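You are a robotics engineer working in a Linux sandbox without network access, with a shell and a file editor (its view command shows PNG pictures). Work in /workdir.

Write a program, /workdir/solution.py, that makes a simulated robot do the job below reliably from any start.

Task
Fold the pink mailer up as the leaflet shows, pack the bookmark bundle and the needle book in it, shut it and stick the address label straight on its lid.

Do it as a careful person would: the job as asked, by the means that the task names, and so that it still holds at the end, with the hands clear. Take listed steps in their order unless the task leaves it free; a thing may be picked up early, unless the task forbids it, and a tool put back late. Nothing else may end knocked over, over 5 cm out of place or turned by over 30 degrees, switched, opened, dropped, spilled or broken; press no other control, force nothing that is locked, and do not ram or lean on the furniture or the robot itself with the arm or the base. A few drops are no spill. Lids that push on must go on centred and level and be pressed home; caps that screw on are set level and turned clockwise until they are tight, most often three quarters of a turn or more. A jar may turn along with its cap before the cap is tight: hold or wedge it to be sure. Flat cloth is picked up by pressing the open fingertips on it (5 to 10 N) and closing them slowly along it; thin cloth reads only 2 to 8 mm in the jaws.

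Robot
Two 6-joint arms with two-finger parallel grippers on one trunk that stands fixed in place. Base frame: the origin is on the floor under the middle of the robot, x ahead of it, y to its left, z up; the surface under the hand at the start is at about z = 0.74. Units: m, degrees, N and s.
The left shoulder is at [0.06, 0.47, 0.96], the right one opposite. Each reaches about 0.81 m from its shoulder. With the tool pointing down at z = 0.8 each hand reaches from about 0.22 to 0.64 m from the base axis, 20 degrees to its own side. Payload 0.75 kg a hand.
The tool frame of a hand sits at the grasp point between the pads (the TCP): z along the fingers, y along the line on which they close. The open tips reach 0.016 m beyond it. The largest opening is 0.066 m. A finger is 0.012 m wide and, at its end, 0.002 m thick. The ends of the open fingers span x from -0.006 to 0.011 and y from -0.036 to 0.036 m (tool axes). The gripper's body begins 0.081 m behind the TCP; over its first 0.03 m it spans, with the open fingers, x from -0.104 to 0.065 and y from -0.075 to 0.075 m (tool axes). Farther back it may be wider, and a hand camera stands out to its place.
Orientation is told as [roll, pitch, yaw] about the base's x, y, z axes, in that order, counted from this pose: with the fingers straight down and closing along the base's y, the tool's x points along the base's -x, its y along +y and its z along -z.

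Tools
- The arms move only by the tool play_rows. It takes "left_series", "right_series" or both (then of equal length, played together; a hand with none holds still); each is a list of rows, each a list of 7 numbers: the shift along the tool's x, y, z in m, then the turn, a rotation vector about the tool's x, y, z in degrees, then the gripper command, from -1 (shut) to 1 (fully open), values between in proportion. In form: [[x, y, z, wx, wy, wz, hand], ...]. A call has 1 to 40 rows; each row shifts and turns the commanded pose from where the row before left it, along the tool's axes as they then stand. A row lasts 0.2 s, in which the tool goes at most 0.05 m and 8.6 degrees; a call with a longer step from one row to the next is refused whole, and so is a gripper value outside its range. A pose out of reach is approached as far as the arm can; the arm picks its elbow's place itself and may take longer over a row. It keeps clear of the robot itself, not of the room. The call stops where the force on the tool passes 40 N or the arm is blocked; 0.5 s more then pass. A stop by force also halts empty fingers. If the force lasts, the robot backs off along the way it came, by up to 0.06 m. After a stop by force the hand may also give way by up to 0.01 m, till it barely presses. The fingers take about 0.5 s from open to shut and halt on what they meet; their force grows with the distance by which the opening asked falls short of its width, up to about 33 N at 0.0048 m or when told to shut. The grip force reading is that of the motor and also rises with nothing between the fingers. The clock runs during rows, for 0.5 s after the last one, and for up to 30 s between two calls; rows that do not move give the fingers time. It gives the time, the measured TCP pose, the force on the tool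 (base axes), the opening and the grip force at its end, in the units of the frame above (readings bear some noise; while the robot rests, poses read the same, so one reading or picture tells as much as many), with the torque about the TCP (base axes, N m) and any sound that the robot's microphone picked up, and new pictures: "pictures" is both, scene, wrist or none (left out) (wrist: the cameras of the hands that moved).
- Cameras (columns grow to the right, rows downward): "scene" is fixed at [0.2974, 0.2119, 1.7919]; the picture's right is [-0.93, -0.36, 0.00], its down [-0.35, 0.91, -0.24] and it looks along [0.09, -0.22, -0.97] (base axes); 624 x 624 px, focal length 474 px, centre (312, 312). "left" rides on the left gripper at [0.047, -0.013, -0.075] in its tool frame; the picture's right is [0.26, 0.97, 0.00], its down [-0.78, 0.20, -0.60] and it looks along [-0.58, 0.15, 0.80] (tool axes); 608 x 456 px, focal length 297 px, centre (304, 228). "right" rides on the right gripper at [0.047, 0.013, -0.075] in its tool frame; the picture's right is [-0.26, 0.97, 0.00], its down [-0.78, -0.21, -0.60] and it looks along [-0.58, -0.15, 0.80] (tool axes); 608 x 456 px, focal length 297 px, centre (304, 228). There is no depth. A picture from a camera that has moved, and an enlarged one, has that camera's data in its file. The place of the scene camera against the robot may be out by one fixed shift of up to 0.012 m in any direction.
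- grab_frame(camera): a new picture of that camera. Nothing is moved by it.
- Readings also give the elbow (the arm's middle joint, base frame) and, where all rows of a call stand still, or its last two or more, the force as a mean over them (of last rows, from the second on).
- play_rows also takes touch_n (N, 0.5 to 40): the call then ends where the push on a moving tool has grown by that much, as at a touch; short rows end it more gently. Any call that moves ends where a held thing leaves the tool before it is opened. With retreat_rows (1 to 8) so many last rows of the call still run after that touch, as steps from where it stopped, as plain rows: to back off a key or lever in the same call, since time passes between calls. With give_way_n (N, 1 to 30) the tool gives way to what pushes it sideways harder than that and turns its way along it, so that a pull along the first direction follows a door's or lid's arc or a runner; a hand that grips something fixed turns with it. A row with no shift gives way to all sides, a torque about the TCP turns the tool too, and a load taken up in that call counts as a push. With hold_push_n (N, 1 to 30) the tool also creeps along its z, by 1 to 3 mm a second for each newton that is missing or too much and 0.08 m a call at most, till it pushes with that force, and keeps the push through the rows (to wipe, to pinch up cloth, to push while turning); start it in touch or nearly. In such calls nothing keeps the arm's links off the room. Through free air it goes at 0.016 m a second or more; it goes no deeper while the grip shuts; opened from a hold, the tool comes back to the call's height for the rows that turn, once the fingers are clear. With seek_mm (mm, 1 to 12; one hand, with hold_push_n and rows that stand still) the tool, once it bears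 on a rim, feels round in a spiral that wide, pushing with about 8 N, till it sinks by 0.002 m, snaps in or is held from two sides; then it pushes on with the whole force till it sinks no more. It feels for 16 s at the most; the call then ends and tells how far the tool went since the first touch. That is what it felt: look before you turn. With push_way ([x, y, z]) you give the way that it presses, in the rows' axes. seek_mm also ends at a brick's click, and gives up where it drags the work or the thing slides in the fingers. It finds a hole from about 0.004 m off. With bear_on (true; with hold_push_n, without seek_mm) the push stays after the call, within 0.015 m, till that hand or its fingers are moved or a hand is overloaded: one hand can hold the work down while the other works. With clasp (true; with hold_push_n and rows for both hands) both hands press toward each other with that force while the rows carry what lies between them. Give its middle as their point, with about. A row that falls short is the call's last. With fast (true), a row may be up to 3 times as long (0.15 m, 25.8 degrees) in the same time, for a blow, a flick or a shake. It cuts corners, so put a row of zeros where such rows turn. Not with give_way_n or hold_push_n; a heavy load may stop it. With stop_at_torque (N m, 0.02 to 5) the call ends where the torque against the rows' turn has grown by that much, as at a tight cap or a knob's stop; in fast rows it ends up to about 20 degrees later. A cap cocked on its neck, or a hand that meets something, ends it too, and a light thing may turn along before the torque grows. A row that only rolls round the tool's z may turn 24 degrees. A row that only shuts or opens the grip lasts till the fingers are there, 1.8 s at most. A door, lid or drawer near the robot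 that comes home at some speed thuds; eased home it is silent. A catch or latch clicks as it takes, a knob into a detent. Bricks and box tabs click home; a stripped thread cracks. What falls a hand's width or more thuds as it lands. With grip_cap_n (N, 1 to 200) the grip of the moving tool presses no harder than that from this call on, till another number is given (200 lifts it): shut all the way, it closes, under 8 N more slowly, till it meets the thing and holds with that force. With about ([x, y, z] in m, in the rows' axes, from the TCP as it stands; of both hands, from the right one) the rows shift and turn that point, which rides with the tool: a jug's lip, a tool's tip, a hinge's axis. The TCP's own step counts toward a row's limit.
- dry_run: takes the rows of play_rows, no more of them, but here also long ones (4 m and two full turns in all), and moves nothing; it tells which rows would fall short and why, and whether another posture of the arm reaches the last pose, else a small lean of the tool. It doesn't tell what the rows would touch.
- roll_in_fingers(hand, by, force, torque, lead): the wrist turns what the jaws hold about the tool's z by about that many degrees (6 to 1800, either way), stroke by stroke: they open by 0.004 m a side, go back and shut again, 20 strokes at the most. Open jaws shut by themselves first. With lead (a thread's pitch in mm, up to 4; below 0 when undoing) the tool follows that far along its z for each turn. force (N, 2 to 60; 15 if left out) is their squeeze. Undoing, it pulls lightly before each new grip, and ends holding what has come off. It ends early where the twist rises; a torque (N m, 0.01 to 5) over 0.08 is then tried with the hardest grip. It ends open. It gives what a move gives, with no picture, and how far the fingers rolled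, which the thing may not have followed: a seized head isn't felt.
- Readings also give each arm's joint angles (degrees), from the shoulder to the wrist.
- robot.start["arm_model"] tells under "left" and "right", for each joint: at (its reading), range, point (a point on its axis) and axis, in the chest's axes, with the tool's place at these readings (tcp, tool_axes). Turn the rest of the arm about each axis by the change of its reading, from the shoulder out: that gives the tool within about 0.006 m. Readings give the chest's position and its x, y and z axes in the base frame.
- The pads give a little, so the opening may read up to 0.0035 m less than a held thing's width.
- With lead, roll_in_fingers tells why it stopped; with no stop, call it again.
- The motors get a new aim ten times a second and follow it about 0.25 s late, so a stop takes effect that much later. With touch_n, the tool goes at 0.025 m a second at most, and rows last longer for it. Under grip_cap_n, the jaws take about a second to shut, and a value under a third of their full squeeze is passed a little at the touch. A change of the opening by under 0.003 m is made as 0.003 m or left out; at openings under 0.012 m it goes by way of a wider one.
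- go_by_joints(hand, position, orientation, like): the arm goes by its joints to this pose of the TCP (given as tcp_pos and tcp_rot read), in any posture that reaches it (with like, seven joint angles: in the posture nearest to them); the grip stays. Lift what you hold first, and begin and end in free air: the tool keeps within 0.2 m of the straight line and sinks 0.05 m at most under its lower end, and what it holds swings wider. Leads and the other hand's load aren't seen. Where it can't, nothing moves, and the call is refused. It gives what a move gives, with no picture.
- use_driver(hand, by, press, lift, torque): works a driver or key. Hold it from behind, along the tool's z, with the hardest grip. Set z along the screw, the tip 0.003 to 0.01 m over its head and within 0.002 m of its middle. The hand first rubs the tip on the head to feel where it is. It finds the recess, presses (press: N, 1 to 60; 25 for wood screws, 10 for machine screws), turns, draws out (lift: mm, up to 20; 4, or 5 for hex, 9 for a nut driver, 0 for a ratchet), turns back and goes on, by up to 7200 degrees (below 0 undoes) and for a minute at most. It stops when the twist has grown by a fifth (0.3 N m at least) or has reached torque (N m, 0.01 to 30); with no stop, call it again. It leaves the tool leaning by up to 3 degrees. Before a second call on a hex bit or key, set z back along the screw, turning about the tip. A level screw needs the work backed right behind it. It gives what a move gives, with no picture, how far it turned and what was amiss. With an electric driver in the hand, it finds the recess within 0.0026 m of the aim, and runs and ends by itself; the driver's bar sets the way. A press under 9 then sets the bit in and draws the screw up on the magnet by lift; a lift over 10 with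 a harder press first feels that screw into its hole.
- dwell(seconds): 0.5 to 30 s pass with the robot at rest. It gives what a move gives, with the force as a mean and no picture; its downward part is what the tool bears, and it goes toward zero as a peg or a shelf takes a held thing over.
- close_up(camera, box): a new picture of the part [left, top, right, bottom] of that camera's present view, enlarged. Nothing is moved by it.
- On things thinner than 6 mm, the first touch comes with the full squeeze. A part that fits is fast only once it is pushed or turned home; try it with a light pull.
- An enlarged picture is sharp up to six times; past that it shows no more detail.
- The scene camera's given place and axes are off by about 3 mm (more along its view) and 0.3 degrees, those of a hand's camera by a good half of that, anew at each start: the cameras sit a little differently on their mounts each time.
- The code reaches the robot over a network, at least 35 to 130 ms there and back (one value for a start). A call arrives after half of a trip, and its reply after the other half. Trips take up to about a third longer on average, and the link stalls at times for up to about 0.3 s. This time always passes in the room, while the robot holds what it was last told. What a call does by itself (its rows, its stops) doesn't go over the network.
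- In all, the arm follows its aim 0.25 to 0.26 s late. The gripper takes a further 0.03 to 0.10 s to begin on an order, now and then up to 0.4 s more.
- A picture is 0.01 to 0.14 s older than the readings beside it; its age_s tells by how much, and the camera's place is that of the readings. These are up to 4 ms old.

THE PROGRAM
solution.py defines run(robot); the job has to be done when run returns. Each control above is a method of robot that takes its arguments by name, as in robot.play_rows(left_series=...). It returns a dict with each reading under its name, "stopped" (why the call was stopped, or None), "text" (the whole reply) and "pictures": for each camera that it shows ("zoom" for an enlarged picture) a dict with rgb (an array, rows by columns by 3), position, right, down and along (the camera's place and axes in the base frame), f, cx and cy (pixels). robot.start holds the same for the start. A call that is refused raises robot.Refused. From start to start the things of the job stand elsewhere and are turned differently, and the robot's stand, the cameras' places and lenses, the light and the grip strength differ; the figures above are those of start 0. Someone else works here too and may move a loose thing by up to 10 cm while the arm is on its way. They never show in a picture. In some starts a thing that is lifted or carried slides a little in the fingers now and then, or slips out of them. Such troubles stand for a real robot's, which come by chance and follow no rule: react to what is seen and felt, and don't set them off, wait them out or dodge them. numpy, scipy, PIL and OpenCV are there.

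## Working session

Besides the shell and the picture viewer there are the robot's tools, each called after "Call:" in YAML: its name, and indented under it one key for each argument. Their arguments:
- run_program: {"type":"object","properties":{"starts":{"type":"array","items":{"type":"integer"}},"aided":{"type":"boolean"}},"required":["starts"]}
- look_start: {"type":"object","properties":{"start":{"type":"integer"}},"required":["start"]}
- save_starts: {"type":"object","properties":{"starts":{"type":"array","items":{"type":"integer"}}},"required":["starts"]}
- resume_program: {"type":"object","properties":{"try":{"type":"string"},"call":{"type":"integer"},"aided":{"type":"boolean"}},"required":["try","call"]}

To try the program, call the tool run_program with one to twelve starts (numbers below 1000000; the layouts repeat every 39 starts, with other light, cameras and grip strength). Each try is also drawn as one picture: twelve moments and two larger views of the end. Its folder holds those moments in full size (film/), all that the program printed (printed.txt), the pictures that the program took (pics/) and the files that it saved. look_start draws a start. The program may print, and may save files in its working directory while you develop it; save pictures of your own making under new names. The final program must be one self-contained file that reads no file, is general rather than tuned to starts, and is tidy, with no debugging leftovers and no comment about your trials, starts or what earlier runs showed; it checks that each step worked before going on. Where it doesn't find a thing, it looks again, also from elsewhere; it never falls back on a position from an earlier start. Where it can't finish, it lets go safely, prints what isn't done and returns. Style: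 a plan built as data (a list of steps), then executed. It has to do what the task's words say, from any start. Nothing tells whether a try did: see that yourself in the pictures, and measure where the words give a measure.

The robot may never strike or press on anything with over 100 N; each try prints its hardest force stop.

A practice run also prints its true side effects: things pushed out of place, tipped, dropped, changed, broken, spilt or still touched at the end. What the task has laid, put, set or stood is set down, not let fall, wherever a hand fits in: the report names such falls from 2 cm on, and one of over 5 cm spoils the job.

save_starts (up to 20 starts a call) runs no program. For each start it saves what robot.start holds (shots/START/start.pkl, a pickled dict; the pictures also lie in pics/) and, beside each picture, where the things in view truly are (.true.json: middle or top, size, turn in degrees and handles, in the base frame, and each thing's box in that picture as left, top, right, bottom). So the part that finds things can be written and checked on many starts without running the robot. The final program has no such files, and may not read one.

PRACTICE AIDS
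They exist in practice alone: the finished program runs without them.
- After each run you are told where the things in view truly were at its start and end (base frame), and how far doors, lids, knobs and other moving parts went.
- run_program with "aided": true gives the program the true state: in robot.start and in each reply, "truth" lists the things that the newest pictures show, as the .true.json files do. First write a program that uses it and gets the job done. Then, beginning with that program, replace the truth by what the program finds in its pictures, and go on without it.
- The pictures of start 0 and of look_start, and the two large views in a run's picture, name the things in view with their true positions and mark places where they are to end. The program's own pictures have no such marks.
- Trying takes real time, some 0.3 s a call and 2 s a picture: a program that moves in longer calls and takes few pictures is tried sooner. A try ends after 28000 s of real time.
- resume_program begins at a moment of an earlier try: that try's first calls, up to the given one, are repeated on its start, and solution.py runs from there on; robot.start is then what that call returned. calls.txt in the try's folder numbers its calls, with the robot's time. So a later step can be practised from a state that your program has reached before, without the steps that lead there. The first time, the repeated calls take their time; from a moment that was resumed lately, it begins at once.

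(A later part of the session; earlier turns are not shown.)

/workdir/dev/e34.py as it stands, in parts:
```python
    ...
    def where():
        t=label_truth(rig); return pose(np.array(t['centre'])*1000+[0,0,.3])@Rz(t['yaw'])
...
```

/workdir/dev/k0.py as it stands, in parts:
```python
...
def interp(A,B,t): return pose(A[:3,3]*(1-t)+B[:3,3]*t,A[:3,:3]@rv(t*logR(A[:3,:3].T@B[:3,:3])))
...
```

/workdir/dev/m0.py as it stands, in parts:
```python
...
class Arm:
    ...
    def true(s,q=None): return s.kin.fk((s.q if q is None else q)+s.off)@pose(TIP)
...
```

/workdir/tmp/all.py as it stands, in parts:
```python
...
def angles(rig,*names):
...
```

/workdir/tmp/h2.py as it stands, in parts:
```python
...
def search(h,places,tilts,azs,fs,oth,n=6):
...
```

Call:
resume_program:
  try: "070_start24"
  call: 556
  aided: true

```text
start 24: the program ran to its end; ended at 915 s after 33 calls; force stops 0; side effects: none; picture: runs/071_start24/film.png
truly, at the start (base frame, m): pink mailer middle [0.38, 0.101, 0.741], turned -79.0 degrees; bookmark bundle middle [0.538, 0.422, 0.753], turned -84.0 degrees; pink mailer inside top [0.384, 0.102, 0.743], turned -79.0 degrees; needle book middle [0.433, 0.414, 0.753], turned -90.0 degrees; address label middle [0.429, -0.276, 0.815], turned -107.0 degrees; pink mailer right front ear middle [0.322, -0.022, 0.741], turned to -0.0 degrees (shut 90.0, open 0.0); pink mailer right outer wall middle [0.402, -0.017, 0.741], turned to -0.0 degrees (shut 90.0, open 0.0); pink mailer front wall middle [0.301, 0.086, 0.741], turned to 0.0 degrees (shut 90.0, open 0.0); pink mailer right wall top middle [0.409, -0.05, 0.741], turned to -0.0 degrees (shut 90.0, open 0.0); pink mailer right inner wall middle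 [0.414, -0.081, 0.741], turned to -0.0 degrees (shut 90.0, open 0.0); white order tray middle [0.483, 0.418, 0.746], turned -86.0 degrees; pink mailer left lid wing middle [0.519, 0.23, 0.741], turned to 0.0 degrees (shut 90.0, open 0.0); pink mailer left back ear middle [0.437, 0.224, 0.741], turned to 0.0 degrees (shut 90.0, open 0.0); pink mailer left inner wall middle [0.345, 0.283, 0.741], turned to -0.0 degrees (shut 90.0, open 0.0); pink mailer right back ear middle [0.479, 0.008, 0.741], turned to 0.0 degrees (shut 90.0, open 0.0); pink mailer left wall top middle [0.351, 0.252, 0.741], turned to -0.0 degrees (shut 90.0, open 0.0)
truly, at the end (base frame, m): address label middle [0.37, -0.008, 0.8], turned -91.0 degrees; white order tray middle [0.482, 0.418, 0.746], turned -86.0 degrees; label feeder middle [0.472, -0.29, 0.777], turned -106.0 degrees; pink mailer left wall top middle [0.368, 0.1, 0.8], turned to 92.6 degrees (shut 90.0, open 0.0); pink mailer left front ear middle [0.339, 0.1, 0.77], turned to 89.4 degrees (shut 90.0, open 0.0); pink mailer left outer wall middle [0.368, 0.103, 0.771], turned to 89.5 degrees (shut 90.0, open 0.0); pink mailer left inner wall middle [0.368, 0.096, 0.772], turned to 86.7 degrees (shut 90.0, open 0.0); pink mailer left lid wing middle [0.369, 0.087, 0.777], turned to 102.0 degrees (shut 90.0, open 0.0); pink mailer right wall top middle [0.367, -0.075, 0.8], turned to 91.3 degrees (shut 90.0, open 0.0); yellow t-shirt middle [0.6, -0.529, 0.78], its own corners (two of the hem, then the upper outer ends) [[0.587, -0.56, 0.751], [0.597, -0.502, 0.747], [0.571, -0.444, 0.746], [0.654, -0.58, 0.746]], the middle of its top edge [0.604, -0.487, 0.791], 17% lying open; pink mailer right front ear middle [0.338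, -0.075, 0.77], turned to 89.4 degrees (shut 90.0, open 0.0); pink mailer right outer wall middle [0.367, -0.079, 0.771], turned to 89.5 degrees (shut 90.0, open 0.0); pink mailer right inner wall middle [0.367, -0.072, 0.772], turned to 88.0 degrees (shut 90.0, open 0.0); pink mailer lid middle [0.368, 0.012, 0.798], turned to 91.5 degrees (shut 90.0, open 0.0); pink mailer front wall middle [0.316, 0.013, 0.771], turned to 89.3 degrees (shut 90.0, open 0.0); pink mailer tuck flap middle [0.319, 0.013, 0.77], turned to 88.1 degrees (shut 90.0, open 0.0)
truly, parts that move: pink mailer right front ear turns from 90 (shut) to 0 (open) degrees: -0 at the start, -0 to 89.4 on the way, 89.4 at the end; pink mailer right outer wall turns from 90 (shut) to 0 (open) degrees: -0 at the start, -0 to 89.5 on the way, 89.5 at the end; pink mailer front wall turns from 90 (shut) to 0 (open) degrees: 0 at the start, 0 to 89.3 on the way, 89.3 at the end; pink mailer right wall top turns from 90 (shut) to 0 (open) degrees: -0 at the start, -0 to 91.4 on the way, 91.3 at the end; pink mailer right inner wall turns from 90 (shut) to 0 (open) degrees: -0 at the start, -0 to 88 on the way, 88 at the end; pink mailer left lid wing turns from 90 (shut) to 0 (open) degrees: 0 at the start, 0 to 102.1 on the way, 102 at the end; pink mailer left back ear turns from 90 (shut) to 0 (open) degrees: 0 at the start, 0 to 0 on the way, 0 at the end; pink mailer left inner wall turns from 90 (shut) to 0 (open) degrees: -0 at the start, -0 to 86.7 on the way, 86.7 at the end
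0 0 [-1.6  1.2  1.2] [-1. -1. -9.] [0 0 0] -1 3 [0.798, 0.802] 
30 0 [28.2  1.2  1.1] [-1. -1. -6.] [1 1 0] 0 3 [0.798, 0.802] 
30 23 [29.2 24.7  2.6] [ 0. -1. -7.] [1 1 0] 0 3 [0.798, 0.802] 
0 23 [ 0.5 24.9  2.4] [ -1.   1. -11.] [3 2 0] 0 3 [0.798, 0.802] 
-30 23 [-29.6  24.6   2.3] [-1.  2. -8.] [3 2 0] 0 3 [0.798, 0.802] 
-30 0 [-30.    0.8   1.1] [-1.  1. -9.] [3 2 0] 0 3 [0.798, 0.802] 
-30 -23 [-31.1 -22.2   0.1] [-2.  2. -6.] [3 2 0] 0 3 [0.798, 0.802] 
0 -23 [ -2.7 -22.4  -0. ] [-2.  0. -2.] [4 3 0] 0 3 [0.798, 0.802] 
30 -23 [ 27.2 -22.6  -0.1] [-1.  0. -5.] [5 3 0] 0 3 [0.798, 0.802] 
mark done 589
```

```bash
cd /workdir; for e in 19 20 21 22 24 25; do echo "# e$e"; cat dev/e$e.py; done; cat tmp/h2.py | head -30; python3 -V; python3 -c "import black" 2>&1 | tail -1; pip list 2>/dev/null | tr -s ' ' | tr '\n' ';' | cut -c1-900
```

```text
# e19
def run(robot):
    rig,_=resume(robot,'037_start24/frontdone'); rig.folds.update(front=81,back=76); learn(rig)
    hold(rig,'right',((42,-12,3),32,-5,-120),25,-1); h='left'; sg=-1; wall='front'; n='L front ear'; a=rig.arm[h]
    P=lambda k:ear_pose(rig.M,sg,wall,rig.folds[wall],*k)
    _,bend=ease(rig,h,[P(k) for k in EARS]); travel(rig,h,P(EARS[0]),bend,8); rig.settle(h); mark(rig,'earnear')
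    for i,k in enumerate([(108,-22,8),(106,-8,16),(104,5,24),(101,17,30),(98,29,35),(88,34,33)]):
        r=rig.move(left=[To(P(k),None,k[2])],speed=50,free=False,opt=dict(pictures='wrist')); cv2.imwrite(f'w{i}.png',r['pictures']['left']['rgb'][...,::-1]); print(k,angles(rig,n,wall),err(rig,h),a.opening)
# e20
def two(B,A,side=0): return (*B,atan2d(B[0]-A[0],A[1]-B[1]),float(np.hypot(B[0]-A[0],A[1]-B[1])),0,side)
def run(robot):
    rig,_=resume(robot,'039_start24/hooked'); h='left'; sg=-1; n='L '; a=rig.arm[h]
    A=lambda:angles(rig,n+'outer',n+'top',n+'inner',n+'front ear',n+'back ear','front','back'); P=lambda k:flap_pose(rig.M,sg,*k)
    rig.move(**{h:[To(P(k),None,k[3]) for k in ROLL[1:5]]},speed=50,free=False)
    for k in [ROLL[5],two((94,34),(47,72),-2),two((98,32),(55,60),-4),two((99,30),(63,45),-6),two((98,27),(73,32),-8),two((95.5,25),(81,26),-9),two((92.5,23),(83,23),-10),two((91,22),(85,21.5),-10)]:
        r=rig.move(**{h:[To(P(k),None,k[3])]},speed=30,turn=20,free=False); print(np.round(k[:4]),A(),err(rig,h),round(a.opening,1),[l for l in r['text'].split('\n') if 'sound' in l or 'click' in l])
    snap(rig,rig.M,'side',(50*sg,0,30),100); mark(rig,'rolled')
    rig.move(**{h:[Grip(40),up(a.goal(),70)]},free=False); print(angles(rig)); snap(rig,rig.M,'side',(50*sg,0,30),100)
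# e21
def run(robot):
    rig,_=resume(robot,'035_start24/f139'); h='left'; a=rig.arm[h]; sg=-1
    for i in range(4): rig.call('dwell',seconds=30); print(angles(rig,'front','back'),a.force().round(1))
    a.extra=0; swing_wall(rig,h,'front',[over(112),over(88)],0,88); relocate(rig)
    rig.move(**{h:[To(wall_pose(rig.M,sg,'front',84,48,50,-15,0,30,40),(0,0,0),40)]},free=False)
    for t in(1,10,20,30,30,30): rig.call('dwell',seconds=t); angles(rig,'front','back'); print(t,rig.true['front'],rig.true['back'],rig.true.get('lid'))
# e22
OVER=[(60,76,50,0,0,25,20),(75,76,50,0,0,25,20),(90,76,50,0,-5,25,20),(105,76,50,0,-10,25,20),(118,76,50,0,-20,25,20),(130,76,50,0,-32,20,20),(140,76,50,0,-40,15,20),(150,76,50,0,-45,10,20),(157,76,50,0,-47,5,20)]
def run(robot):
    rig,d=resume(robot,'031_start24/pinched'); h='left'; sg=-1; a=rig.arm[h]; goal=shift(370,40,TABLE)@Rz(-90)
    slide(rig,h,((0,-10,3),35,-75,-90),goal); a.extra=0
    swing_wall(rig,h,'back',OVER[:6]); mark(rig,'a130')
    swing_wall(rig,h,'back',OVER[6:]+OVER[-1:]); snap(rig,rig.M,'a157',(0,0,50),170); mark(rig,'a157')
    rig.call('dwell',seconds=20); a.extra=0
    swing_wall(rig,h,'back',[OVER[5],OVER[3],(92,76,50,0,-10,22,20)],0,92)
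    rig.tag='out'; T=wall_pose(rig.M,sg,'back',88,76,50,-8,-10,22,30); rig.move(**{h:[To(T,(0,0,0),30),back(T,100)]},free=False); print(angles(rig)); mark(rig,'backdone',h=h)
# e24
def run(robot):
    rig,_=resume(robot,'045_start24/ears'); h='left'
    raise_side(rig,'left')
    rig.move(left=[Grip(40),up(rig.arm[h].goal(),70)],free=False); print(angles(rig))
# e25
def run(robot):
    rig,_=resume(robot,'052_start24/squeezed'); h='left'; sg=-1; n='L '; a=rig.arm[h]; A=lambda:(angles(rig,n+'outer',n+'top',n+'inner',n+'front ear',n+'back ear') and '',[round(rig.true[n+x],1) for x in('outer','top','inner')])
    P=lambda k:roll_pose(rig.M,sg,*k)
    for z in(27,23,19,15,11):
        r=rig.move(**{h:[P((84,z,90,10)),Grip(0,1)]},speed=15,turn=20,free=False); print(z,A(),err(rig,h),round(a.opening,1),heard(r),rig.last['left_contact_force'])
    r=rig.move(**{h:[Grip(24,3)]},free=False); print(A(),err(rig,h),round(a.opening,1),heard(r))
    r=rig.move(**{h:[P((84,75,90,10)),To(P((85.5,70,90,0)),None,0),Grip(0,3)]},opt=dict(grip_cap_n=200)); mark(rig,'caught'); rig.settle(h); print(A(),err(rig,h))
    rig.move(**{h:[P((85.5,62,90,0))]},speed=15,free=False)
    for F in(6,12,18,25):
        r=rig.move(**{h:[Push(0,0,-F)]},free=False); print(F,A(),err(rig,h),heard(r),rig.last['left_contact_force'])
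    r=rig.move(left=[Push(0,0,0),up(rig.arm[h].goal(),50)],free=False); print(A(),heard(r))
exec(open('tmp/lib.py').read())
def search(h,places,tilts,azs,fs,oth,n=6):
  res=[]
  for X,Y in places:
   for tilt in tilts:
    for az in azs:
      for roll in range(-180,180,20):
        T=stand(M0,SIDE[h],(X,Y,3),tilt,az,roll); m,b=arm_ok(h,T)
        if m<5: continue
        c=clear(T,0,fs,others=oth); res.append((round(c[0]),c[1],X,Y,tilt,az,roll,round(m),b,T))
  for r in sorted(res,reverse=True,key=lambda r:r[0])[:n]: print(r[:-1],clear(r[-1],0,fs,others=oth,detail=True))
if __name__=='__main__':
  B=dict(front=82,back=82,lid=-26)
  for k in HOOK+ROLL:
    T=flap_pose(M0,-1,*k); print(k,np.round(arm_ok('left',T)),clear(T,k[3],[B],detail=True))
  for wall in('front','back'):
    for k in EARS:
      T=ear_pose(M0,-1,wall,82,*k); print(k,np.round(arm_ok('left',T)),{a:b for a,b in clear(T,k[2],[B],detail=True).items() if 'f.L '+wall not in a})
  oth=[tree_of(wall_pose(M0,-1,'front',k[0],max(k[1],60),*k[2:]),k[-1]) for k in FRONT[2::2]]
  search('right',[(15,14),(35,14)],(30,38),(15,30),[dict(back=45,front=f) for f in(105,125,140)],oth)
  oth=[tree_of(flap_pose(M0,-1,*k),k[3]) for k in ROLL[5:]]
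  search('right',[(30,-12),(45,-12),(45,0)],(25,32,38),(-5,-20),[B],oth)
Python 3.13.15
ModuleNotFoundError: No module named 'black'
```

```bash
cd /workdir; for r in 031 045 054 055 056; do echo == $r; cat runs/${r}_start24/printed.txt | cut -c1-150 | tail -42; done | cut -c1-130 | head -150
```

```text
== 031
15 left (16, 15, 1) (16, 0, -1) (16, (((10, -5, 3), 35, -30, 0), ((0, -10, 3), 35, -75, -90)), 1)
pry L wing 52.8 51.4 LW=28 @[379 102 742]-79 LW=8 @[380 101 742]-80
moved (array([ 1., -2.]), -1) [10.6 -6.3  5.4]
mark under 20
0 -0.0 back=0 lid=0 LBE=0 LW=8 @[380 101 741]-80 [3. 4. 4.] 65.8
0 -0.0 back=0 lid=0 LBE=0 LW=8 @[380 101 741]-80 [ 9.  3. -3.] 65.8
2 -0.0 back=4 lid=0 LBE=0 LW=28 @[381 101 741]-80 [14.  9. -0.] 66.1
15 0.0 back=10 lid=4 LBE=0 LW=20 @[381 101 741]-80 [ 3. -0.  1.] 66.1
30 0.0 back=25 lid=6 LBE=0 LW=15 @[380 101 741]-80 [-1. -8.  0.] 66.1
45 0.1 back=39 lid=6 LBE=0 LW=12 @[380 101 741]-80 [ 7. -6. -2.] 50.8
60 0.1 back=53 lid=2 LBE=0 LW=12 @[380 101 741]-80 [11. -8. -8.] 20.6
mark pinched 35
slid (array([-7., -6.]), -5) [-9.  6.  5.] [ -2.2 -12.9   2.4]
75 0.2 back=66 lid=2 LBE=1 LW=9 @[374  47 741]-95 [ 14.  -6. -12.] 3.2
90 0.3 back=78 lid=4 LBE=0 LW=10 @[373  47 741]-95 [ 17.  -3. -16.] 3.2
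102 0.4 back=85 lid=6 LBE=0 LW=16 @[373  47 741]-95 [ 13.  -5. -20.] 4.2
mark a102 45
102 0.5 back=86 lid=6 LBE=0 LW=16 @[373  47 742]-95 [ 10.  -9. -17.] 3.8
115 0.7 back=97 lid=5 LBE=0 LW=18 @[373  46 742]-95 [ 13.  -2. -17.] 4.9
125 0.7 back=136 lid=-2 LBE=-2 LW=-8 @[381  35 741]-95 [-2. -6. -4.] 3.5
133 0.7 back=137 lid=-0 LBE=-3 LW=-2 @[381  35 741]-95 [-4. -9. -5.] 2.4
133 0.7 back=137 lid=-0 LBE=-3 LW=-2 @[381  35 741]-95 [ -7. -12.  -4.] 2.4
mark a133 58
115 -0.0 back=124 lid=-0 LBE=-2 LW=-7 @[382  34 742]-95 [-8. -8. -2.] 3.2
100 0.0 back=105 lid=-0 LBE=-1 LW=-2 @[382  34 742]-95 [-5. -6. -5.] 2.4
82 0.1 back=83 lid=-0 LBE=1 LW=1 @[382  34 742]-95 [ -5.  -8. -12.] 2.4
back=82 @[382  34 741]-95
mark backdone 69
== 045
150 -3.0 front=148 back=82 LFE=-34 @[374  40 741]-100 [-4.  4. -0.] 31.8
STOP 128 stopped in row 2 (left hand): the held thing left the tool; the commanded pose i
154 -3.0 front=151 back=82 LFE=-49 @[374  40 741]-100 [ -7.  -2. -11.] 30.8
154 -3.0 front=151 back=82 LFE=-51 @[375  40 741]-100 [ -9.  -3. -12.] 30.8
mark f150 137
front=86 back=80 lid=-30 RFE=-26 RBE=-21 LFE=-26 @[373  38 741]-90
mark frontdone 149
holder [55.9 -4.   4.5]
front=84 LFE=113 @[373  38 741]-90 [-3  1 -1]
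front=94 LFE=144 @[374  38 741]-91 [-3 -2 -3]
front=92 LFE=164 @[375  37 741]-92 [-4  0 -3] 11.9
front=88 back=80 RFE=-26 RBE=-21 LFE=96 LBE=-21 @[375  37 741]-92
back=77 LBE=116 @[375  37 741]-92 [-2  0  2]
back=84 LBE=148 @[374  37 741]-91 [-5  6  1]
back=83 LBE=165 @[374  37 741]-91 [-3  2  1] 11.2
front=88 back=82 RFE=-26 RBE=-21 LFE=96 LBE=98 LW=12 @[374  37 741]-91
mark ears 188
pry L inner [ 0.3 -1.2 -1.1] 57.7 54.2 LI=33 @[374  37 741]-91 LI=11 @[374  37 741]-91
front=88 back=82 LFE=96 LO=59 LT=6 LI=18 @[374  37 741]-91
front=88 back=82 LO=26 LT=1 LI=13 @[374  37 741]-91
mark hooked 208
[93 36 28 66] front=87 back=84 LFE=112 LBE=99 LO=91 LT=13 LI=27 @[382  32 741]-96 [-5  6 -3] 66 
[94. 34. 51. 60.] front=87 back=84 LFE=108 LBE=98 LO=91 LT=49 LI=32 @[382  32 741]-96 [-3  5 -1] 61 
[98. 32. 57. 51.] front=87 back=84 LFE=96 LBE=98 LO=84 LT=70 LI=32 @[382  32 741]-96 [-1  4  1] 51 
Traceback (most recent call last):
  File "solution.py", line 535, in run
    raise_side(rig,'left')
    ~~~~~~~~~~^^^^^^^^^^^^
  File "solution.py", line 526, in raise_side
    rig.tag='roll%d'%k[3]; rig.move(**{h:[To(P(k),None,k[3])]},speed=40,turn=20,free=False); k[3] and print(np.round(k[:4]),A(),er
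                           ~~~~~~~~^^^^^^^^^^^^^^^^^^^^^^^^^^^^^^^^^^^^^^^^^^^^^^^^^^^^^^^^
  File "solution.py", line 183, in move
    return s.play({h:s.arm[h].plan(w,speed,turn) for h,w in ways.items()},free,hold,**opt)
                     ~~~~~~~~~~~~~^^^^^^^^^^^^^^
  File "solution.py", line 128, in plan
    if dt<.02/n: raise OutOfReach(f'the {s.h} wrist cannot follow to {w.T[:3,3].round()}')
                 ^^^^^^^^^^^^^^^^^^^^^^^^^^^^^^^^^^^^^^^^^^^^^^^^^^^^^^^^^^^^^^^^^^^^^^^^^
<run_path>.OutOfReach: the left wrist cannot follow to [375. 118. 778.]
== 054
pry L inner [ 0.6  0.3 -0.6] 59.5 58.1 LI=29 @[374  37 741]-91 LI=8 @[374  37 741]-91
front=88 back=82 LO=84 LT=6 LI=16 @[374  37 741]-91 [-2  0 -1]
mark hookedL 203
front=88 back=82 LO=89 LT=85 LI=81 @[374  37 741]-91 [1 1 3]
front=88 back=82 LO=90 LT=73 LI=99 @[374  37 741]-91 [2 1 0] 12.3
front=87 back=82 LO=90 LT=80 LI=101 @[374  37 741]-91 ['heard: click']
front=89 LO=90 LT=92 LI=87 @[374  37 741]-91 []
mark lockedL 218
mark leftheld 225
dragged (array([ 2., -1.]), 0)
pry R inner [ 0.6  0.9 -0.2] 55.6 54.9 RI=30 @[368  54 742]-90 RI=9 @[368  55 742]-90
dragged (array([4., 0.]), 0)
front=89 RFE=109 @[370 136 742]-90 [3 2 0]
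front=90 RFE=138 @[371 136 742]-89 [ 2  0 -3]
front=90 RFE=161 @[372 137 742]-89 [ 0  2 -1] 11.5
front=90 back=89 RFE=95 RI=9 LFE=90 LBE=90 LO=90 LT=94 LI=87 LW=11 @[372 138 742]-89
back=89 RBE=112 @[371 138 742]-89 [ 2  0 -1]
back=89 RBE=131 @[371 138 743]-89 [ 6  7 -2]
back=89 RBE=157 @[371 139 744]-89 [ 7  8 -3] 11.5
front=90 RFE=95 RBE=92 RI=9 LFE=90 LO=90 LT=94 LI=86 @[369 139 742]-90
mark ears4 274
front=90 back=89 RO=81 RT=6 RI=17 @[369 139 742]-90 [ 2  1 -2]
mark hookedR 280
dragged (array([-4.,  3.]), 0)
STOP 291 stopped in row 6 (right hand): the held thing left the tool; the commanded pose 
front=90 back=89 RO=89 RT=98 RI=62 @[373  64 741]-90 [-4  2  4]
front=90 back=89 RO=89 RT=98 RI=63 @[370  62 742]-90 [-4 -1  2] 16.4
front=90 back=89 RO=90 RT=94 RI=67 @[373  65 742]-90 []
front=90 back=89 RO=56 RT=66 RI=40 @[372  63 742]-90 []
mark lockedR 303
front=90 back=89 RO=56 RT=66 RI=40 LFE=90 LBE=90 LO=90 LT=94 LI=87 LW=11 @[372  63 742]-90
== 055
dragged (array([-4.,  3.]), 0)
STOP 291 stopped in row 6 (right hand): the held thing left the tool; the commanded pose 
front=90 back=89 RO=89 RT=97 RI=60 @[373  64 741]-90 [-3  2  3]
front=90 back=89 RO=89 RT=96 RI=65 @[371  63 742]-91 [-4 -1  2] 14.3
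front=90 back=89 RO=89 RT=96 RI=66 @[371  62 743]-91 [-4 -2 -1] 14.3
front=90 back=89 RO=89 RT=95 RI=66 @[371  62 743]-91 [-3 -3 -4] 14.0
front=90 back=89 RO=90 RT=90 RI=72 @[371  62 741]-90 []
front=90 back=89 RO=57 RT=65 RI=45 @[370  61 741]-90 []
mark lockedR 307
front=90 back=89 RBE=88 RO=57 RT=65 RI=44 LFE=90 LO=90 LT=94 LI=86 @[370  61 741]-90
dragged (array([ 4., -3.]), 0)
mark tray 318
== 056
dragged (array([-4.,  3.]), 0)
mark rollR 290
front=90 back=89 RO=88 RT=66 RI=92 @[366  59 741]-88 [-4  0  0]
front=90 back=89 RO=90 RT=68 RI=112 @[366  60 742]-87 [-1  1  1] 10.9 []
front=90 back=89 RO=90 RT=60 RI=119 @[366  60 741]-87 [-2  1  0] 8.8 []
front=90 back=89 RO=90 RT=60 RI=120 @[366  60 741]-87 [-2  0  0] 8.0 []
front=90 back=89 RO=90 RT=61 RI=119 @[366  60 741]-87 []
front=90 RO=48 RT=42 RI=72 @[365  60 741]-88 []
mark lockedR 311
front=90 RFE=89 RO=48 RT=42 RI=72 LFE=90 LBE=90 LO=90 LT=95 LI=86 @[365  60 741]-88
dragged (array([-5., -3.]), -2)
mark tray 322
```

```bash
cd /workdir; head -42 runs/045_start24/printed.txt | cut -c1-120; echo; head -16 runs/057_start24/printed.txt | cut -c1-100; python3 - <<'E'
import json,glob,numpy as np
z=set();sz=set()
for f in glob.glob('shots/*/pics/*.true.json'):
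    d=json.load(open(f)); d=d if isinstance(d,list) else d['things']
    for t in d:
        if t['name'] in('pink mailer','address label','needle book','bookmark bundle','label feeder','white order tray'): z.add((t['name'],t['centre'][2],tuple(t['size'])))
print(sorted(z))
E
```

```text
slid (array([-6., -8.]), -5) [-4. -3.  4.] [ -0.5 -16.5   1.9]
80 -2.7 back=78 lid=0 LBE=1 @[362  46 741]-95 [ 8. -4. -3.] 20.6
130 -0.8 back=121 lid=-11 LBE=1 @[361  47 741]-94 [  1. -12. -10.] 29.7
150 5.1 back=140 lid=-43 LBE=-18 @[361  47 741]-94 [  3. -11. -18.] 29.4
158 8.0 back=148 lid=-54 LBE=-30 @[360  47 741]-94 [  2. -12. -33.] 30.8
back=85 lid=-30 RBE=-21 LBE=-21 LW=11 @[360  47 741]-94
mark backdone 60
pry L front ear [ 0.2  0.8 -0.6] 54.2 52.2 LFE=35 @[360  45 742]-94 LFE=12 @[360  44 741]-94
holder [32.1 -0.   2.9]
mark under 83
0 -0.3 front=0 back=84 lid=-30 LFE=12 @[360  44 741]-94 [-2.  0.  3.] 66.1
0 -0.8 front=0 back=84 lid=-30 LFE=28 @[360  44 741]-94 [10.  3. -5.] 66.1
26 -3.0 front=4 back=84 lid=-30 LFE=64 @[360  44 741]-94 [2. 2. 3.] 66.1
10 -3.0 front=0 back=84 lid=-30 LFE=30 @[360  43 741]-94 [-1.  0.  3.] 66.1
10 -3.0 front=6 back=84 lid=-30 LFE=40 @[360  42 741]-93 [ 33.   5. -11.] 65.8
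30 0.2 front=27 back=84 lid=-30 LFE=36 @[357  40 742]-91 [22.  9.  5.] 66.1
92 -3.0 front=95 back=83 LFE=30 @[362  39 741]-94 [-11.   2.  11.] 23.1
front=48 back=83 lid=-30 RBE=-21 LFE=30 @[363  39 741]-94
mark lifted 107
holder [70.3 16.7  3.4]
118 2.5 front=107 back=83 LFE=29 @[370  40 744]-97 [-8.  7.  6.] 31.8
150 -3.0 front=148 back=82 LFE=-34 @[374  40 741]-100 [-4.  4. -0.] 31.8
STOP 128 stopped in row 2 (left hand): the held thing left the tool; the commanded pose i
154 -3.0 front=151 back=82 LFE=-49 @[374  40 741]-100 [ -7.  -2. -11.] 30.8
154 -3.0 front=151 back=82 LFE=-51 @[375  40 741]-100 [ -9.  -3. -12.] 30.8
mark f150 137
front=86 back=80 lid=-30 RFE=-26 RBE=-21 LFE=-26 @[373  38 741]-90
mark frontdone 149
holder [55.9 -4.   4.5]
front=84 LFE=113 @[373  38 741]-90 [-3  1 -1]
front=94 LFE=144 @[374  38 741]-91 [-3 -2 -3]
front=92 LFE=164 @[375  37 741]-92 [-4  0 -3] 11.9
front=88 back=80 RFE=-26 RBE=-21 LFE=96 LBE=-21 @[375  37 741]-92
back=77 LBE=116 @[375  37 741]-92 [-2  0  2]
back=84 LBE=148 @[374  37 741]-91 [-5  6  1]
back=83 LBE=165 @[374  37 741]-91 [-3  2  1] 11.2
front=88 back=82 RFE=-26 RBE=-21 LFE=96 LBE=98 LW=12 @[374  37 741]-91
mark ears 188
pry L inner [ 0.3 -1.2 -1.1] 57.7 54.2 LI=33 @[374  37 741]-91 LI=11 @[374  37 741]-91
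front=88 back=82 LFE=96 LO=59 LT=6 LI=18 @[374  37 741]-91
front=88 back=82 LO=26 LT=1 LI=13 @[374  37 741]-91
mark hooked 208

RO=90 RT=8 RI=20 @[366  59 741]-88 [2 2 0]
(67, 72, 72, 62) RO=90 RT=38 RI=29 @[366  59 741]-88 [3 3 1]
(61, 56, 72, 52) RO=90 RT=76 RI=25 @[366  59 741]-88 [1 3 2]
(53, 44, 76, 54) RO=90 RT=94 RI=23 @[366  59 741]-88 [0 3 1]
(62, 39, 84, 42) RO=88 RT=98 RI=29 @[366  59 741]-88 [-3  2  3]
(70, 36, 94, 33) RO=89 RT=98 RI=43 @[366  59 741]-88 [-4  0  2]
(73, 34, 101, 29) RO=89 RT=98 RI=52 @[365  59 741]-88 [-4  0  2]
mark landedR 306
RO=90 RT=86 RI=77 @[365  59 741]-88 [-5 -1  2] 17.1 []
RO=90 RT=68 RI=112 @[365  59 741]-88 [-1 -1  3] 8.8 []
RO=90 RT=67 RI=113 @[365  59 741]-88 [-2 -1 11] 8.4 []
RO=90 RT=80 RI=101 @[366  60 741]-88 [-2  1 17] 8.8 ['heard: click']
RO=90 RT=80 RI=100 @[366  60 741]-88 [-2  3 18] 8.8 []
RO=90 RT=92 RI=87 @[365  60 741]-88 []
mark lockedR 319
dragged (array([-5., -5.]), -2)
[('address label', 0.815, (0.09, 0.07, 0.0)), ('bookmark bundle', 0.753, (0.132, 0.046, 0.016)), ('label feeder', 0.777, (0.12, 0.118, 0.075)), ('needle book', 0.753, (0.076, 0.052, 0.016)), ('pink mailer', 0.741, (0.181, 0.103, 0.003)), ('white order tray', 0.746, (0.17, 0.23, 0.013))]
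```

```bash
mkdir -p /workdir/src; cd /workdir/src; cat > a_geom.py <<'E'
"""Folds the pink mailer, packs it, shuts it and sticks the address label on its lid.

Lengths are in mm, angles in degrees, forces in N; a pose is a 4 x 4 matrix. The mailer's frame lies on the table
under the middle of its base, with X to its right and Y toward its lid. The job is the list PLAN at the end.
"""
import re
from collections import namedtuple
import cv2
import numpy as np
from scipy.ndimage import map_coordinates
from scipy.optimize import least_squares
from scipy.spatial import cKDTree
from scipy.spatial.transform import Rotation
## Poses
EX,EY,EZ=np.eye(3)
DOWN=np.diag([-1.,1,-1])
def sind(a): return np.sin(np.radians(a))
def cosd(a): return np.cos(np.radians(a))
def atan2d(y,x): return np.degrees(np.arctan2(y,x))
def wrap(a): return (a+180)%360-180
def unit(v): return np.array(v,float)/np.linalg.norm(v)
def pose(p=(0,0,0),R=None):
    T=np.eye(4); T[:3,3]=p
    if R is not None: T[:3,:3]=R
    return T
def shift(x,y,z): return pose((x,y,z))
def Rx(a): c,n=cosd(a),sind(a); return np.array([[1,0,0,0],[0,c,-n,0],[0,n,c,0],[0,0,0,1.]])
def Ry(a): c,n=cosd(a),sind(a); return np.array([[c,0,n,0],[0,1,0,0],[-n,0,c,0],[0,0,0,1.]])
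def Rz(a): c,n=cosd(a),sind(a); return np.array([[c,-n,0,0],[n,c,0,0],[0,0,1,0],[0,0,0,1.]])
def rotation(vector): return cv2.Rodrigues(np.radians(np.array(vector,float)))[0]
def rotvec(R): return Rotation.from_matrix(R).as_rotvec(degrees=True)
def twist(x): return pose(x[:3],rotation(x[3:6]))
def inv(T): return pose(-T[:3,:3].T@T[:3,3],T[:3,:3].T)
def at(T,points): return np.asarray(points,float)@T[:3,:3].T+T[:3,3]
def yaw_of(T): return atan2d(T[1,0],T[0,0])
def between(A,B,t): return pose(A[:3,3]*(1-t)+B[:3,3]*t,A[:3,:3]@rotation(t*rotvec(A[:3,:3].T@B[:3,:3])))
def apart(A,B):
    """The distance and the angle between two poses."""
    return np.linalg.norm(A[:3,3]-B[:3,3]),np.degrees(np.arccos(np.clip((np.sum(A[:3,:3]*B[:3,:3])-1)/2,-1,1)))
def up(T,d): return shift(0,0,d)@T
def back(T,d): return T@shift(0,0,-d)
def moved(T,frame,*d):
    """T shifted by d along the axes of frame."""
    return pose(frame[:3,:3]@d)@T
def hand(point,along,closing,camera,offset=0):
    """The pose of the fingertips, with the big camera housing toward camera.

    The place that lies offset from their middle along the closing line is at point.
    """
    z=unit(along); y=unit(np.array(closing,float)-z*np.dot(closing,z)); T=pose(point,np.c_[np.cross(y,z),y,z])@shift(0,-offset,0)
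    return T@Rz(180) if T[:3,0]@camera>0 else T
def lean(tilt,azimuth): return np.array([-sind(tilt)*cosd(azimuth),-sind(tilt)*sind(azimuth),-cosd(tilt)])
def outline(polygon,step):
    """Points along a polygon and its direction at each."""
    points,ways=[],[]; polygon=np.array(polygon,float)
    for a,b in zip(polygon,np.roll(polygon,-1,0)):
        n=max(1,int(np.linalg.norm(b-a)/step)); points.append(a+np.outer((np.arange(n)+.5)/n,b-a)); ways.append(np.tile(unit(b-a),(n,1)))
    return np.vstack(points),np.vstack(ways)
## Arm kinematics
HANDS=('left','right')
SIDE={'left':-1,'right':1}
OTHER={'left':'right','right':'left'}
SHOULDER={'left':np.array([60.,470,960]),'right':np.array([60.,-470,960])}
UPPER,ELBOW,FORE,WRIST=300.,59.6,300.,199.8
LIMITS=np.array([[-175,175],[-104,70],[2,178],[-175,175],[-105,126],[-175,175.]])
TIP=shift(2.5,0,16)  # the middle of the fingertips, seen from the TCP
def read_pose(reply,h): return pose(np.array(reply[h+'_tcp_pos'])*1000,Rotation.from_euler('xyz',reply[h+'_tcp_rot'],degrees=True).as_matrix()@DOWN)
def read_joints(reply,h): sg=SIDE[h]; return np.array(reply[h+'_joint angles'])[[0,1,3,4,5,6]]*[sg,1,1,sg,1,sg]
def links(h,q):
    """The frames behind the six joints; the last one is the TCP's."""
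    waist=pose(SHOULDER[h])@Rz(q[0]); upper=waist@Ry(q[1]); elbow=upper@shift(ELBOW,0,UPPER)@Ry(q[2]); fore=elbow@shift(0,0,FORE)@Rz(q[3]); wrist=fore@Ry(q[4])
    return waist,upper,elbow,fore,wrist,wrist@Rz(q[5])@shift(0,0,WRIST)
def fk(h,q): return links(h,q)[5]
def jacobian(h,q,point):
    """The speed of a point of the hand and the axis of turn for each joint."""
    frames=links(h,q); axes=np.array([F[:3,k] for F,k in zip(frames,(2,1,1,2,1,2))])
    return np.cross(axes,point-np.array([F[:3,3] for F in frames])).T,axes.T
def ik(h,T):
    """The two postures that put the TCP at T, with the wrist bent either way; none if it is too far."""
    w=T[:3,3]-WRIST*T[:3,2]-SHOULDER[h]; reach=np.linalg.norm(w); upper=np.hypot(UPPER,ELBOW); kink=atan2d(ELBOW,UPPER)
    if not 50<reach<upper+FORE-.5: return []
    bend=np.degrees(np.arccos((reach**2-upper**2-FORE**2)/(2*upper*FORE)))
    arm=[atan2d(w[1],w[0]),atan2d(np.hypot(w[0],w[1]),w[2])-atan2d(FORE*sind(bend),upper+FORE*cosd(bend))-kink,bend+kink]
    R=(Rz(arm[0])@Ry(arm[1]+arm[2]))[:3,:3].T@T[:3,:3]
    a,b,c=atan2d(R[1,2],R[0,2]),atan2d(np.hypot(R[0,2],R[1,2]),R[2,2]),atan2d(R[2,1],-R[2,0])
    return [np.array([*arm,a,b,c]),np.array([*arm,wrap(a+180),-b,wrap(c+180)])]
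def refine(h,T,q):
    """The posture next to q that puts the TCP at T."""
    for _ in range(3):
        F=fk(h,q); speed,axes=jacobian(h,q,F[:3,3]); J=np.vstack([np.radians(speed),3*axes]); miss=np.r_[T[:3,3]-F[:3,3],3*rotvec(T[:3,:3]@F[:3,:3].T)]
        q=q+np.linalg.solve(J.T@J+.05*np.eye(6),J.T@miss)
    return q
E
cat > b_arms.py <<'E'
## Driving the soft arms
PLAY=np.array([.13,.60,.35,.12,.12,.10])  # how far friction lets each joint trail its command
STIFFNESS=np.radians([150,530,450,156,74,21.])*1000  # N mm a degree
class Trouble(Exception):
    """A step went otherwise than it should."""
class OutOfReach(Trouble):
    """An arm cannot take a pose."""
# A way is a list of poses and of these. What is left out stays as it is.
To=namedtuple('To','pose width force',defaults=(None,None))
Swing=namedtuple('Swing','posture')
Grip=namedtuple('Grip','width rows',defaults=(3,))
Push=namedtuple('Push','down')
class Arm:
    """One arm. Its posture reads q, is wanted at q_wanted and is commanded to q_told."""
    def __init__(s,h,reply):
        s.h=h; s.offset=np.zeros(6); s.mount=np.eye(4); s.heading=np.zeros(6); s.holds=None; s.held_width=0
        s.read(reply); s.width=s.opening; s.resync()
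    def read(s,reply): s.q=refine(s.h,read_pose(reply,s.h),read_joints(reply,s.h)); s.opening=reply[s.h+'_opening']*1000
    def resync(s): s.q_told=s.q.copy(); s.q_wanted=s.q.copy(); s.force=np.zeros(3)
    def tip(s,q=None): return fk(s.h,(s.q if q is None else q)+s.offset)@TIP
    def goal(s): return s.tip(s.q_wanted)
    def lag(s): return (s.goal()-s.tip())[:3,3]
    def lacking(s,way):
        """The push along way that would take the fingertips to where they are wanted."""
        J=way@jacobian(s.h,s.q+s.offset,s.tip()[:3,3])[0]; return way@s.lag()/np.radians(J@(J/STIFFNESS))
    def solve(s,T,near=None,bend=0):
        """The posture for a pose of the fingertips: with the wrist bent that way, or else next to near."""
        found=[q-s.offset for q in ik(s.h,T@inv(TIP))]; found=[q for q in found if np.all(q>LIMITS[:,0]+1.5) and np.all(q<LIMITS[:,1]-1.5)]
        if not found: raise OutOfReach(f'the {s.h} hand cannot reach {T[:3,3].round()}')
        near=s.q_wanted if near is None else near
        return min(found,key=lambda q:-bend*q[4] if bend else np.abs(q-near).sum())
    def swing(s,start,end):
        """Postures from start to end, a row apart. The forearm rolls only while the wrist is bent."""
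        t=np.linspace(0,1,101); fine=start+np.outer(t,end-start)
        share=np.cumsum(np.minimum(np.abs(fine[:,4]),20)**2+1); roll=start[3]+(end[3]-start[3])*(share-share[0])/(share[-1]-share[0])
        fine[:,5]=np.clip(fine[:,5]+fine[:,3]-roll,-173,173); fine[:,3]=roll
        tips=[s.tip(q) for q in fine[::10]]; gaps=np.array([apart(A,B) for A,B in zip(tips,tips[1:])])
        rows=np.r_[0,np.cumsum(np.max([gaps[:,0]/35,gaps[:,1]/6.5,np.abs(np.diff(fine[::10],axis=0)).max(1)/9],0))]+t[::10]*1e-6
        picks=np.interp(np.linspace(0,rows[-1],int(rows[-1])+2)[1:],rows,t[::10])
        return np.array([np.interp(picks,t,joint) for joint in fine.T]).T
    def line(s,q,end,speed,turn):
        """Postures along the straight line from q to the pose end, each with its share of the way."""
        start=s.tip(q); length,angle=apart(start,end); n=np.ceil(max(length/(speed*.2),angle/(turn*.2),1)); t=0
        while t<1-1e-9:
            step=min(1/n,1-t)
            while np.abs((ahead:=s.solve(between(start,end,t+step),q))-q).max()>=9:
                step/=2
                if step<.02/n: raise OutOfReach(f'the {s.h} wrist cannot follow to {end[:3,3].round()}')
            t,q=t+step,ahead
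            yield t,q
    def plan(s,way,speed,turn):
        """The posture, opening and force for each row of a way."""
        states=[(s.q_wanted,s.width,s.force)]
        for part in way:
            q,width,force=states[-1]
            if isinstance(part,Grip): states+=[(q,part.width,force)]*part.rows
            elif isinstance(part,Push): states+=[(q,width,force*(1-t)-t*part.down*EZ) for t in (1/3,2/3,1)]
            elif isinstance(part,Swing): states+=[(x,width,force) for x in s.swing(q,part.posture)]
            else:
                part=part if isinstance(part,To) else To(part)
                wider=0 if part.width is None else part.width-width; end=force if part.force is None else np.array(part.force,float)
                states+=[(x,width+t*wider,force*(1-t)+t*end) for t,x in s.line(q,part.pose,speed,turn)]
        return states[1:]
    def rows(s,states):
        """The rows that lead the soft, sticky joints through these states."""
        rows=[]; s.q_expected=s.q.copy()
        for q,width,force in states:
            load=jacobian(s.h,q+s.offset,s.tip(q)[:3,3])[0].T@force/STIFFNESS
            change=np.where(np.abs(q-s.q_wanted)>.03,q-s.q_wanted,load) if force.any() else q-s.q_expected
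            moving=np.abs(change)>(.005 if force.any() else .03)
            s.heading=np.where(moving,np.sign(change),s.heading); s.q_expected=np.where(moving,q,s.q_expected)
            told=q+PLAY*s.heading+load; start=fk(s.h,s.q_told); length,angle=apart(start,fk(s.h,told)); excess=max(length/48,angle/8.3)
            if excess>1: told=s.q_told+(told-s.q_told)*.97/excess
            step=inv(start)@fk(s.h,told)
            rows.append(np.r_[step[:3,3]/1000,rotvec(step[:3,:3]),np.clip(width/33-1,-1,1)].tolist())
            s.q_told,s.q_wanted,s.force,s.width=told,q,force,width
        return rows
    def trim(s):
        """Learns from a move through free air how far the robot's command has drifted from q_told."""
        drift=between(np.eye(4),inv(fk(s.h,s.q_expected))@fk(s.h,s.q),.7); s.q_told=refine(s.h,fk(s.h,s.q_told)@drift,s.q_told)
class Rig:
    """The robot and what is known of the things before it."""
    def __init__(s,robot):
        s.robot=robot; s.arm={h:Arm(h,robot.start) for h in HANDS}; s.scene=robot.start['pictures']['scene']; s.scene_pose=camera_pose(s.scene)
        s.mailer=None; s.folds=dict.fromkeys(PANELS,0); s.things={}; s.clicked=False
    def call(s,name,**arguments):
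        try: reply=getattr(s.robot,name)(**arguments)
        except s.robot.Refused as reason: raise Trouble(f'the robot refused: {reason}') from None
        if 'left_tcp_pos' in reply:
            for arm in s.arm.values(): arm.read(reply)
        s.clicked|='click' in reply.get('text','')
        return reply
    def play(s,states,free=False,wait=0,**options):
        """Plays rows for one or both hands. Any stop lets both arms go slack, so their pushes are taken up again."""
        n=max(map(len,states.values()))+wait; states={h:x+x[-1:]*(n-len(x)) for h,x in states.items()}; done=0
        while done<n:
            stop=s.call('play_rows',**{h+'_series':s.arm[h].rows(x[done:done+40]) for h,x in states.items()},**options)['stopped']
            if not stop: done+=40; continue
            if 'left the tool' not in stop:
                for arm in s.arm.values(): arm.resync()
                raise Trouble('a hand was stopped')
            for arm in s.arm.values(): arm.q_told=arm.q.copy()
            idle={h+'_series':arm.rows([(arm.q_wanted,arm.width,arm.force)]*2) for h,arm in s.arm.items() if h not in states}
            if idle: s.call('play_rows',**idle)
            done=min(done+int(re.search(r'row (\d+)',stop+' row 1')[1])-1,n-1)
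        for h in states:
            if free and not s.arm[h].force.any(): s.arm[h].trim()
    def move(s,h,*way,speed=60,turn=25,**how): s.play({h:s.arm[h].plan(way,speed,turn)},**how)
    def settle(s,h): s.move(h,Grip(s.arm[h].width,2),free=True)
    def move_together(s,ends,rows):
        """Both hands go straight to their ends in step."""
        states={h:[] for h in ends}
        for h,end in ends.items():
            arm=s.arm[h]; q=arm.q_wanted
            for t in np.linspace(0,1,rows+1)[1:]:
                q=arm.solve(between(arm.goal(),end.pose,t),q); states[h].append((q,arm.width,arm.force*(1-t)+t*np.array(end.force)))
        s.play(states)
E
cat > c_mailer.py <<'E'
## The mailer
TABLE=740
THICK=2.8
LETTER={'left':'L ','right':'R '}
def mirrored(half): return half+[(-x,y) for x,y in half[::-1]]
def make_panels():
    """For each panel: its parent, a point on its crease, the way from there into it, and its outline when flat."""
    ear=[(87.4,54.5),(130.5,54.5),(134.6,58.8),(134.6,92.3),(109.5,106.7),(87.4,108.2)]
    panels={'base':(None,None,None,mirrored([(90.8,-51.5),(90.8,51.5)])),
     'front':('base',(0,-51.5),(0,-1),mirrored([(.01,-99.3),(5.5,-100.8),(9.5,-104.8),(11,-110.3),(88,-110.3),(88,-51.5)])),
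     'back':('base',(0,51.5),(0,1),mirrored([(88,51.5),(88,110.5)])),
     'lid':('back',(0,110.5),(0,1),mirrored([(80,110.5),(80,209.9)])),
     'tuck':('lid',(0,209.9),(0,1),mirrored([(74.8,209.9),(74.8,241),(73,248.8),(68.2,255.8),(61.2,260.3),(53,262)]))}
    for h in HANDS:
        side,sg=LETTER[h],SIDE[h]
        flaps=[('front ear','front',87.4,[(x,-y) for x,y in ear[::-1]]),('back ear','back',87.4,ear),
         ('outer','base',90.8,[(90.8,-53),(149.8,-53),(149.8,53),(90.8,53)]),('top',side+'outer',149.8,[(149.8,-48.7),(156.6,-48.7),(156.6,48.7),(149.8,48.7)]),
         ('inner',side+'top',156.6,[(156.6,-48.4),(213.3,-45.6),(213.3,-10),(216.2,-8),(216.2,8),(213.3,10),(213.3,45.6),(156.6,48.4)]),
         ('wing','lid',79.5,[(79.5,112),(86.5,113.7),(94.7,117),(102.7,122.2),(112.7,131.6),(120.6,141.6),(129.1,155),(129.1,185.5),(79.5,203)])]
        for name,parent,crease,polygon in flaps: panels[side+name]=(parent,(sg*crease,0),(sg,0),[(sg*x,y) for x,y in polygon][::sg])
    return panels
PANELS=make_panels()
def folded(name,folds):
    """Takes points of the flat panel to where they are with these crease angles."""
    parent,point,way,_=PANELS[name]
    if parent is None: return np.eye(4)
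    crease=shift(*point,THICK/2)
    return folded(parent,folds)@crease@pose(R=rotation(folds.get(name,0)*np.array([way[1],-way[0],0])))@inv(crease)
def fill(polygon,step=8):
    low,high=np.min(polygon,0),np.max(polygon,0); grid=np.mgrid[low[0]:high[0]:step,low[1]:high[1]:step].reshape(2,-1).T
    inside=[p for p in grid if cv2.pointPolygonTest(np.array(polygon,'f4'),tuple(p.tolist()),False)>=0]; points=np.vstack([*inside,outline(polygon,step)[0]])
    return np.c_[points,np.full(len(points),THICK/2)]
CARD={name:fill(panel[3]) for name,panel in PANELS.items()}
def card_points(folds): return np.vstack([at(folded(name,folds),points) for name,points in CARD.items()])
def on_table(x,y,yaw): return shift(x,y,TABLE)@Rz(yaw)
def spring_back(angle):
    """Where a crease comes to rest after it was bent this far."""
    return .55*(angle-8)
E
cat > d_room.py <<'E'
## Room for the hands
def shell(x,y,z,step=14):
    """Points on the faces of a box."""
    axes=[np.linspace(a,b,int((b-a)/step)+2) for a,b in(x,y,z)]; points=np.array(np.meshgrid(*axes)).reshape(3,-1).T
    return points[np.any([np.isin(points[:,i],axes[i][[0,-1]]) for i in range(3)],0)]
def finger_points():
    points=[]
    for depth in(0,10,22,36,53,70,85):
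        across=np.linspace(np.interp(depth,[0,75],[-5.8,-32]),np.interp(depth,[0,55,70],[5.8,16,26]),2+depth//30)
        points+=[(x,y,-depth) for x in across for y in(0,np.interp(depth,[0,53,70],[2.2,24,26]))]
    return np.array(points)
FINGER=finger_points()
BODY=np.vstack([shell((-32,20),(-77,77),(-117,-88)),shell((20,62),(-30,30),(-108,-83)),shell((-122,-60),(-27,27),(-155,-110)),shell((-30,26),(-28,28),(-235,-117),20)])
FOREARM=shell((-25,25),(-25,25),(-300,10),25)
PLATFORM=(shift(-130,0,825),np.array([300,700,40]))  # what the arms stand on: middle and half sizes
def fingers(width): one=FINGER+[0,max(width,0)/2,0]; return np.vstack([one,one*[1,-1,1]])
def arm_points(h,q,width):
    frames=links(h,q); return np.vstack([at(frames[5]@TIP,np.vstack([fingers(width),BODY])),at(frames[3],FOREARM)])
def box_room(box,points):
    d=np.abs(at(inv(box[0]),points))-box[1]; return (np.linalg.norm(np.maximum(d,0),axis=1)+np.minimum(d.max(1),0)).min()
def leaflet_room(points): return ((points-[575,0,TABLE])@[-sind(60),0,cosd(60)]).min()
def ease(rig,h,poses,avoid=None):
    """Rates how much room and reach a hand has along these poses, and tells which way its wrist must bend."""
    poses=[x.pose if isinstance(x,To) else x for x in poses]
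    path=[between(A,B,t) for A,B in zip(poses,poses[1:]) for t in(0,.25,.5,.75)]+poses[-1:]; postures=[ik(h,T@inv(TIP)) for T in path]
    if not all(postures): return -99,0
    q=np.array(postures)-rig.arm[h].offset
    spare=np.min([np.minimum(q-LIMITS[:,0],LIMITS[:,1]-q).min(2),np.abs(q[...,4])-10,(q[...,2]-25)/2],0).min(0)
    spare[np.abs(np.diff(q,axis=0,prepend=q[:1])).max((0,2))>90]=-50
    body,tips=[np.vstack([at(T,points) for T in path[::2]]) for points in(BODY,fingers(66))]
    room=[box_room(PLATFORM,body)]+[min(box_room(box,body),3*box_room(box,tips)) for box in rig.things.values()]
    if avoid is not None: room.append(avoid.query(np.vstack([body,tips]),distance_upper_bound=60)[0].min()-8)
    return min(2*spare.max(),*room),(1,-1)[spare.argmax()]
def first_good(options,rate,enough=16):
    """The rating and the first option that rates well enough, or else the best one."""
    best=(-np.inf,None)
    for option in options:
        rating=rate(option)
        if rating>=enough: return enough,option
        if rating>best[0]: best=rating,option
    return best
def place_for(rig,work,folds,stay=False):
    """A place for the mailer where there is room for work: pairs of a hand and poses in the mailer's frame."""
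    card=card_points(folds); aim=rig.mailer[1,3] if stay else 20
    grid=[(x,y,yaw) for x in(370,355,385,340) for y in range(-100,221,10) for yaw in(-90,-100,-80,-110)]
    grid.sort(key=lambda p:2*abs(p[0]-370)+abs(p[1]-aim)+5*abs(p[2]+90)); best=[-np.inf]
    def rate(M):
        rating=min(3*box_room(box,at(M,card)) for box in rig.things.values())
        for h,poses in work:
            if rating<=best[0]: break
            rating=min(rating,ease(rig,h,[M@T for T in poses])[0])
        best[0]=max(best[0],rating)
        return rating
    if stay and rate(rig.mailer)>=11: return rig.mailer
    rating,place=first_good((on_table(*p) for p in grid),rate,20)
    dev('place',round(rating),place[:2,3],round(yaw_of(place)))
    return place
def room_test(rig,h):
    """A function that tells how far a posture of this arm keeps from everything."""
    other=rig.arm[OTHER[h]]; arm=cKDTree(arm_points(other.h,other.q_wanted+other.offset,other.opening))
    card=cKDTree(at(rig.mailer,card_points(rig.folds)) if rig.mailer is not None else np.zeros((1,3)))
    def room(q,width):
        points=arm_points(h,q+rig.arm[h].offset,width)
        return min(card.query(points,distance_upper_bound=40)[0].min(),arm.query(points,distance_upper_bound=60)[0].min()-15,points[:,2].min()-TABLE,leaflet_room(points),
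                   box_room(PLATFORM,points[:-len(FOREARM)]),*[box_room(box,points) for box in rig.things.values()])
    return room
def travel(rig,h,T,bend=0,width=None,then=()):
    """Takes a free hand to T by the shortest of some routes that keeps clear of everything."""
    arm=rig.arm[h]; room=room_test(rig,h); outward=-SIDE[h]; width=arm.width if width is None else width; widest=max(width,arm.width)
    start,end=arm.q_wanted,arm.solve(T,bend=bend)
    def exits(q):
        yield []
        here=arm.tip(q)
        for way_out in(up(here,60),back(here,60),shift(0,60*outward,70)@here,shift(-50,40*outward,80)@here,up(back(here,70),80),shift(-30,130*outward,130)@here):
            try: near=arm.solve(way_out,q)
            except OutOfReach: continue
            if np.abs(near-q).max()<60: yield [near]
    def aside(q): return np.r_[-8*outward,-5,100,q[3:]]
    pairs=[(a,b) for a in exits(start) for b in exits(end)]
    routes=[[*a,*b,end] for a,b in pairs]+[[*a,aside((a or [start])[0]),aside((b or [end])[0]),*b,end] for a,b in pairs]
    routes.sort(key=lambda route:np.abs(np.diff([start,*route],axis=0)*[2,2,2,1,1,.5]).max(1).sum()+10*len(route))
    ends=[(arm.tip(q)[:3,3],room(q,widest)-3) for q in(start,end)]; legs={}
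    def needed(q): return min(25,*[there+.2*np.linalg.norm(arm.tip(q)[:3,3]-place) for place,there in ends])
    def margin(route):
        for a,b in zip([start,*route],route):
            key=a.tobytes()+b.tobytes()
            if key not in legs: legs[key]=min(room(q,widest)-needed(q) for q in arm.swing(a,b))
            yield legs[key]
    spare,route=first_good(routes,lambda route:min(margin(route)),0)
    dev('tight way',h,round(spare),when=spare<0)
    rig.move(h,Grip(width,1),*map(Swing,route),*then,speed=100,free=True)
E
```

```text
(no output)
```

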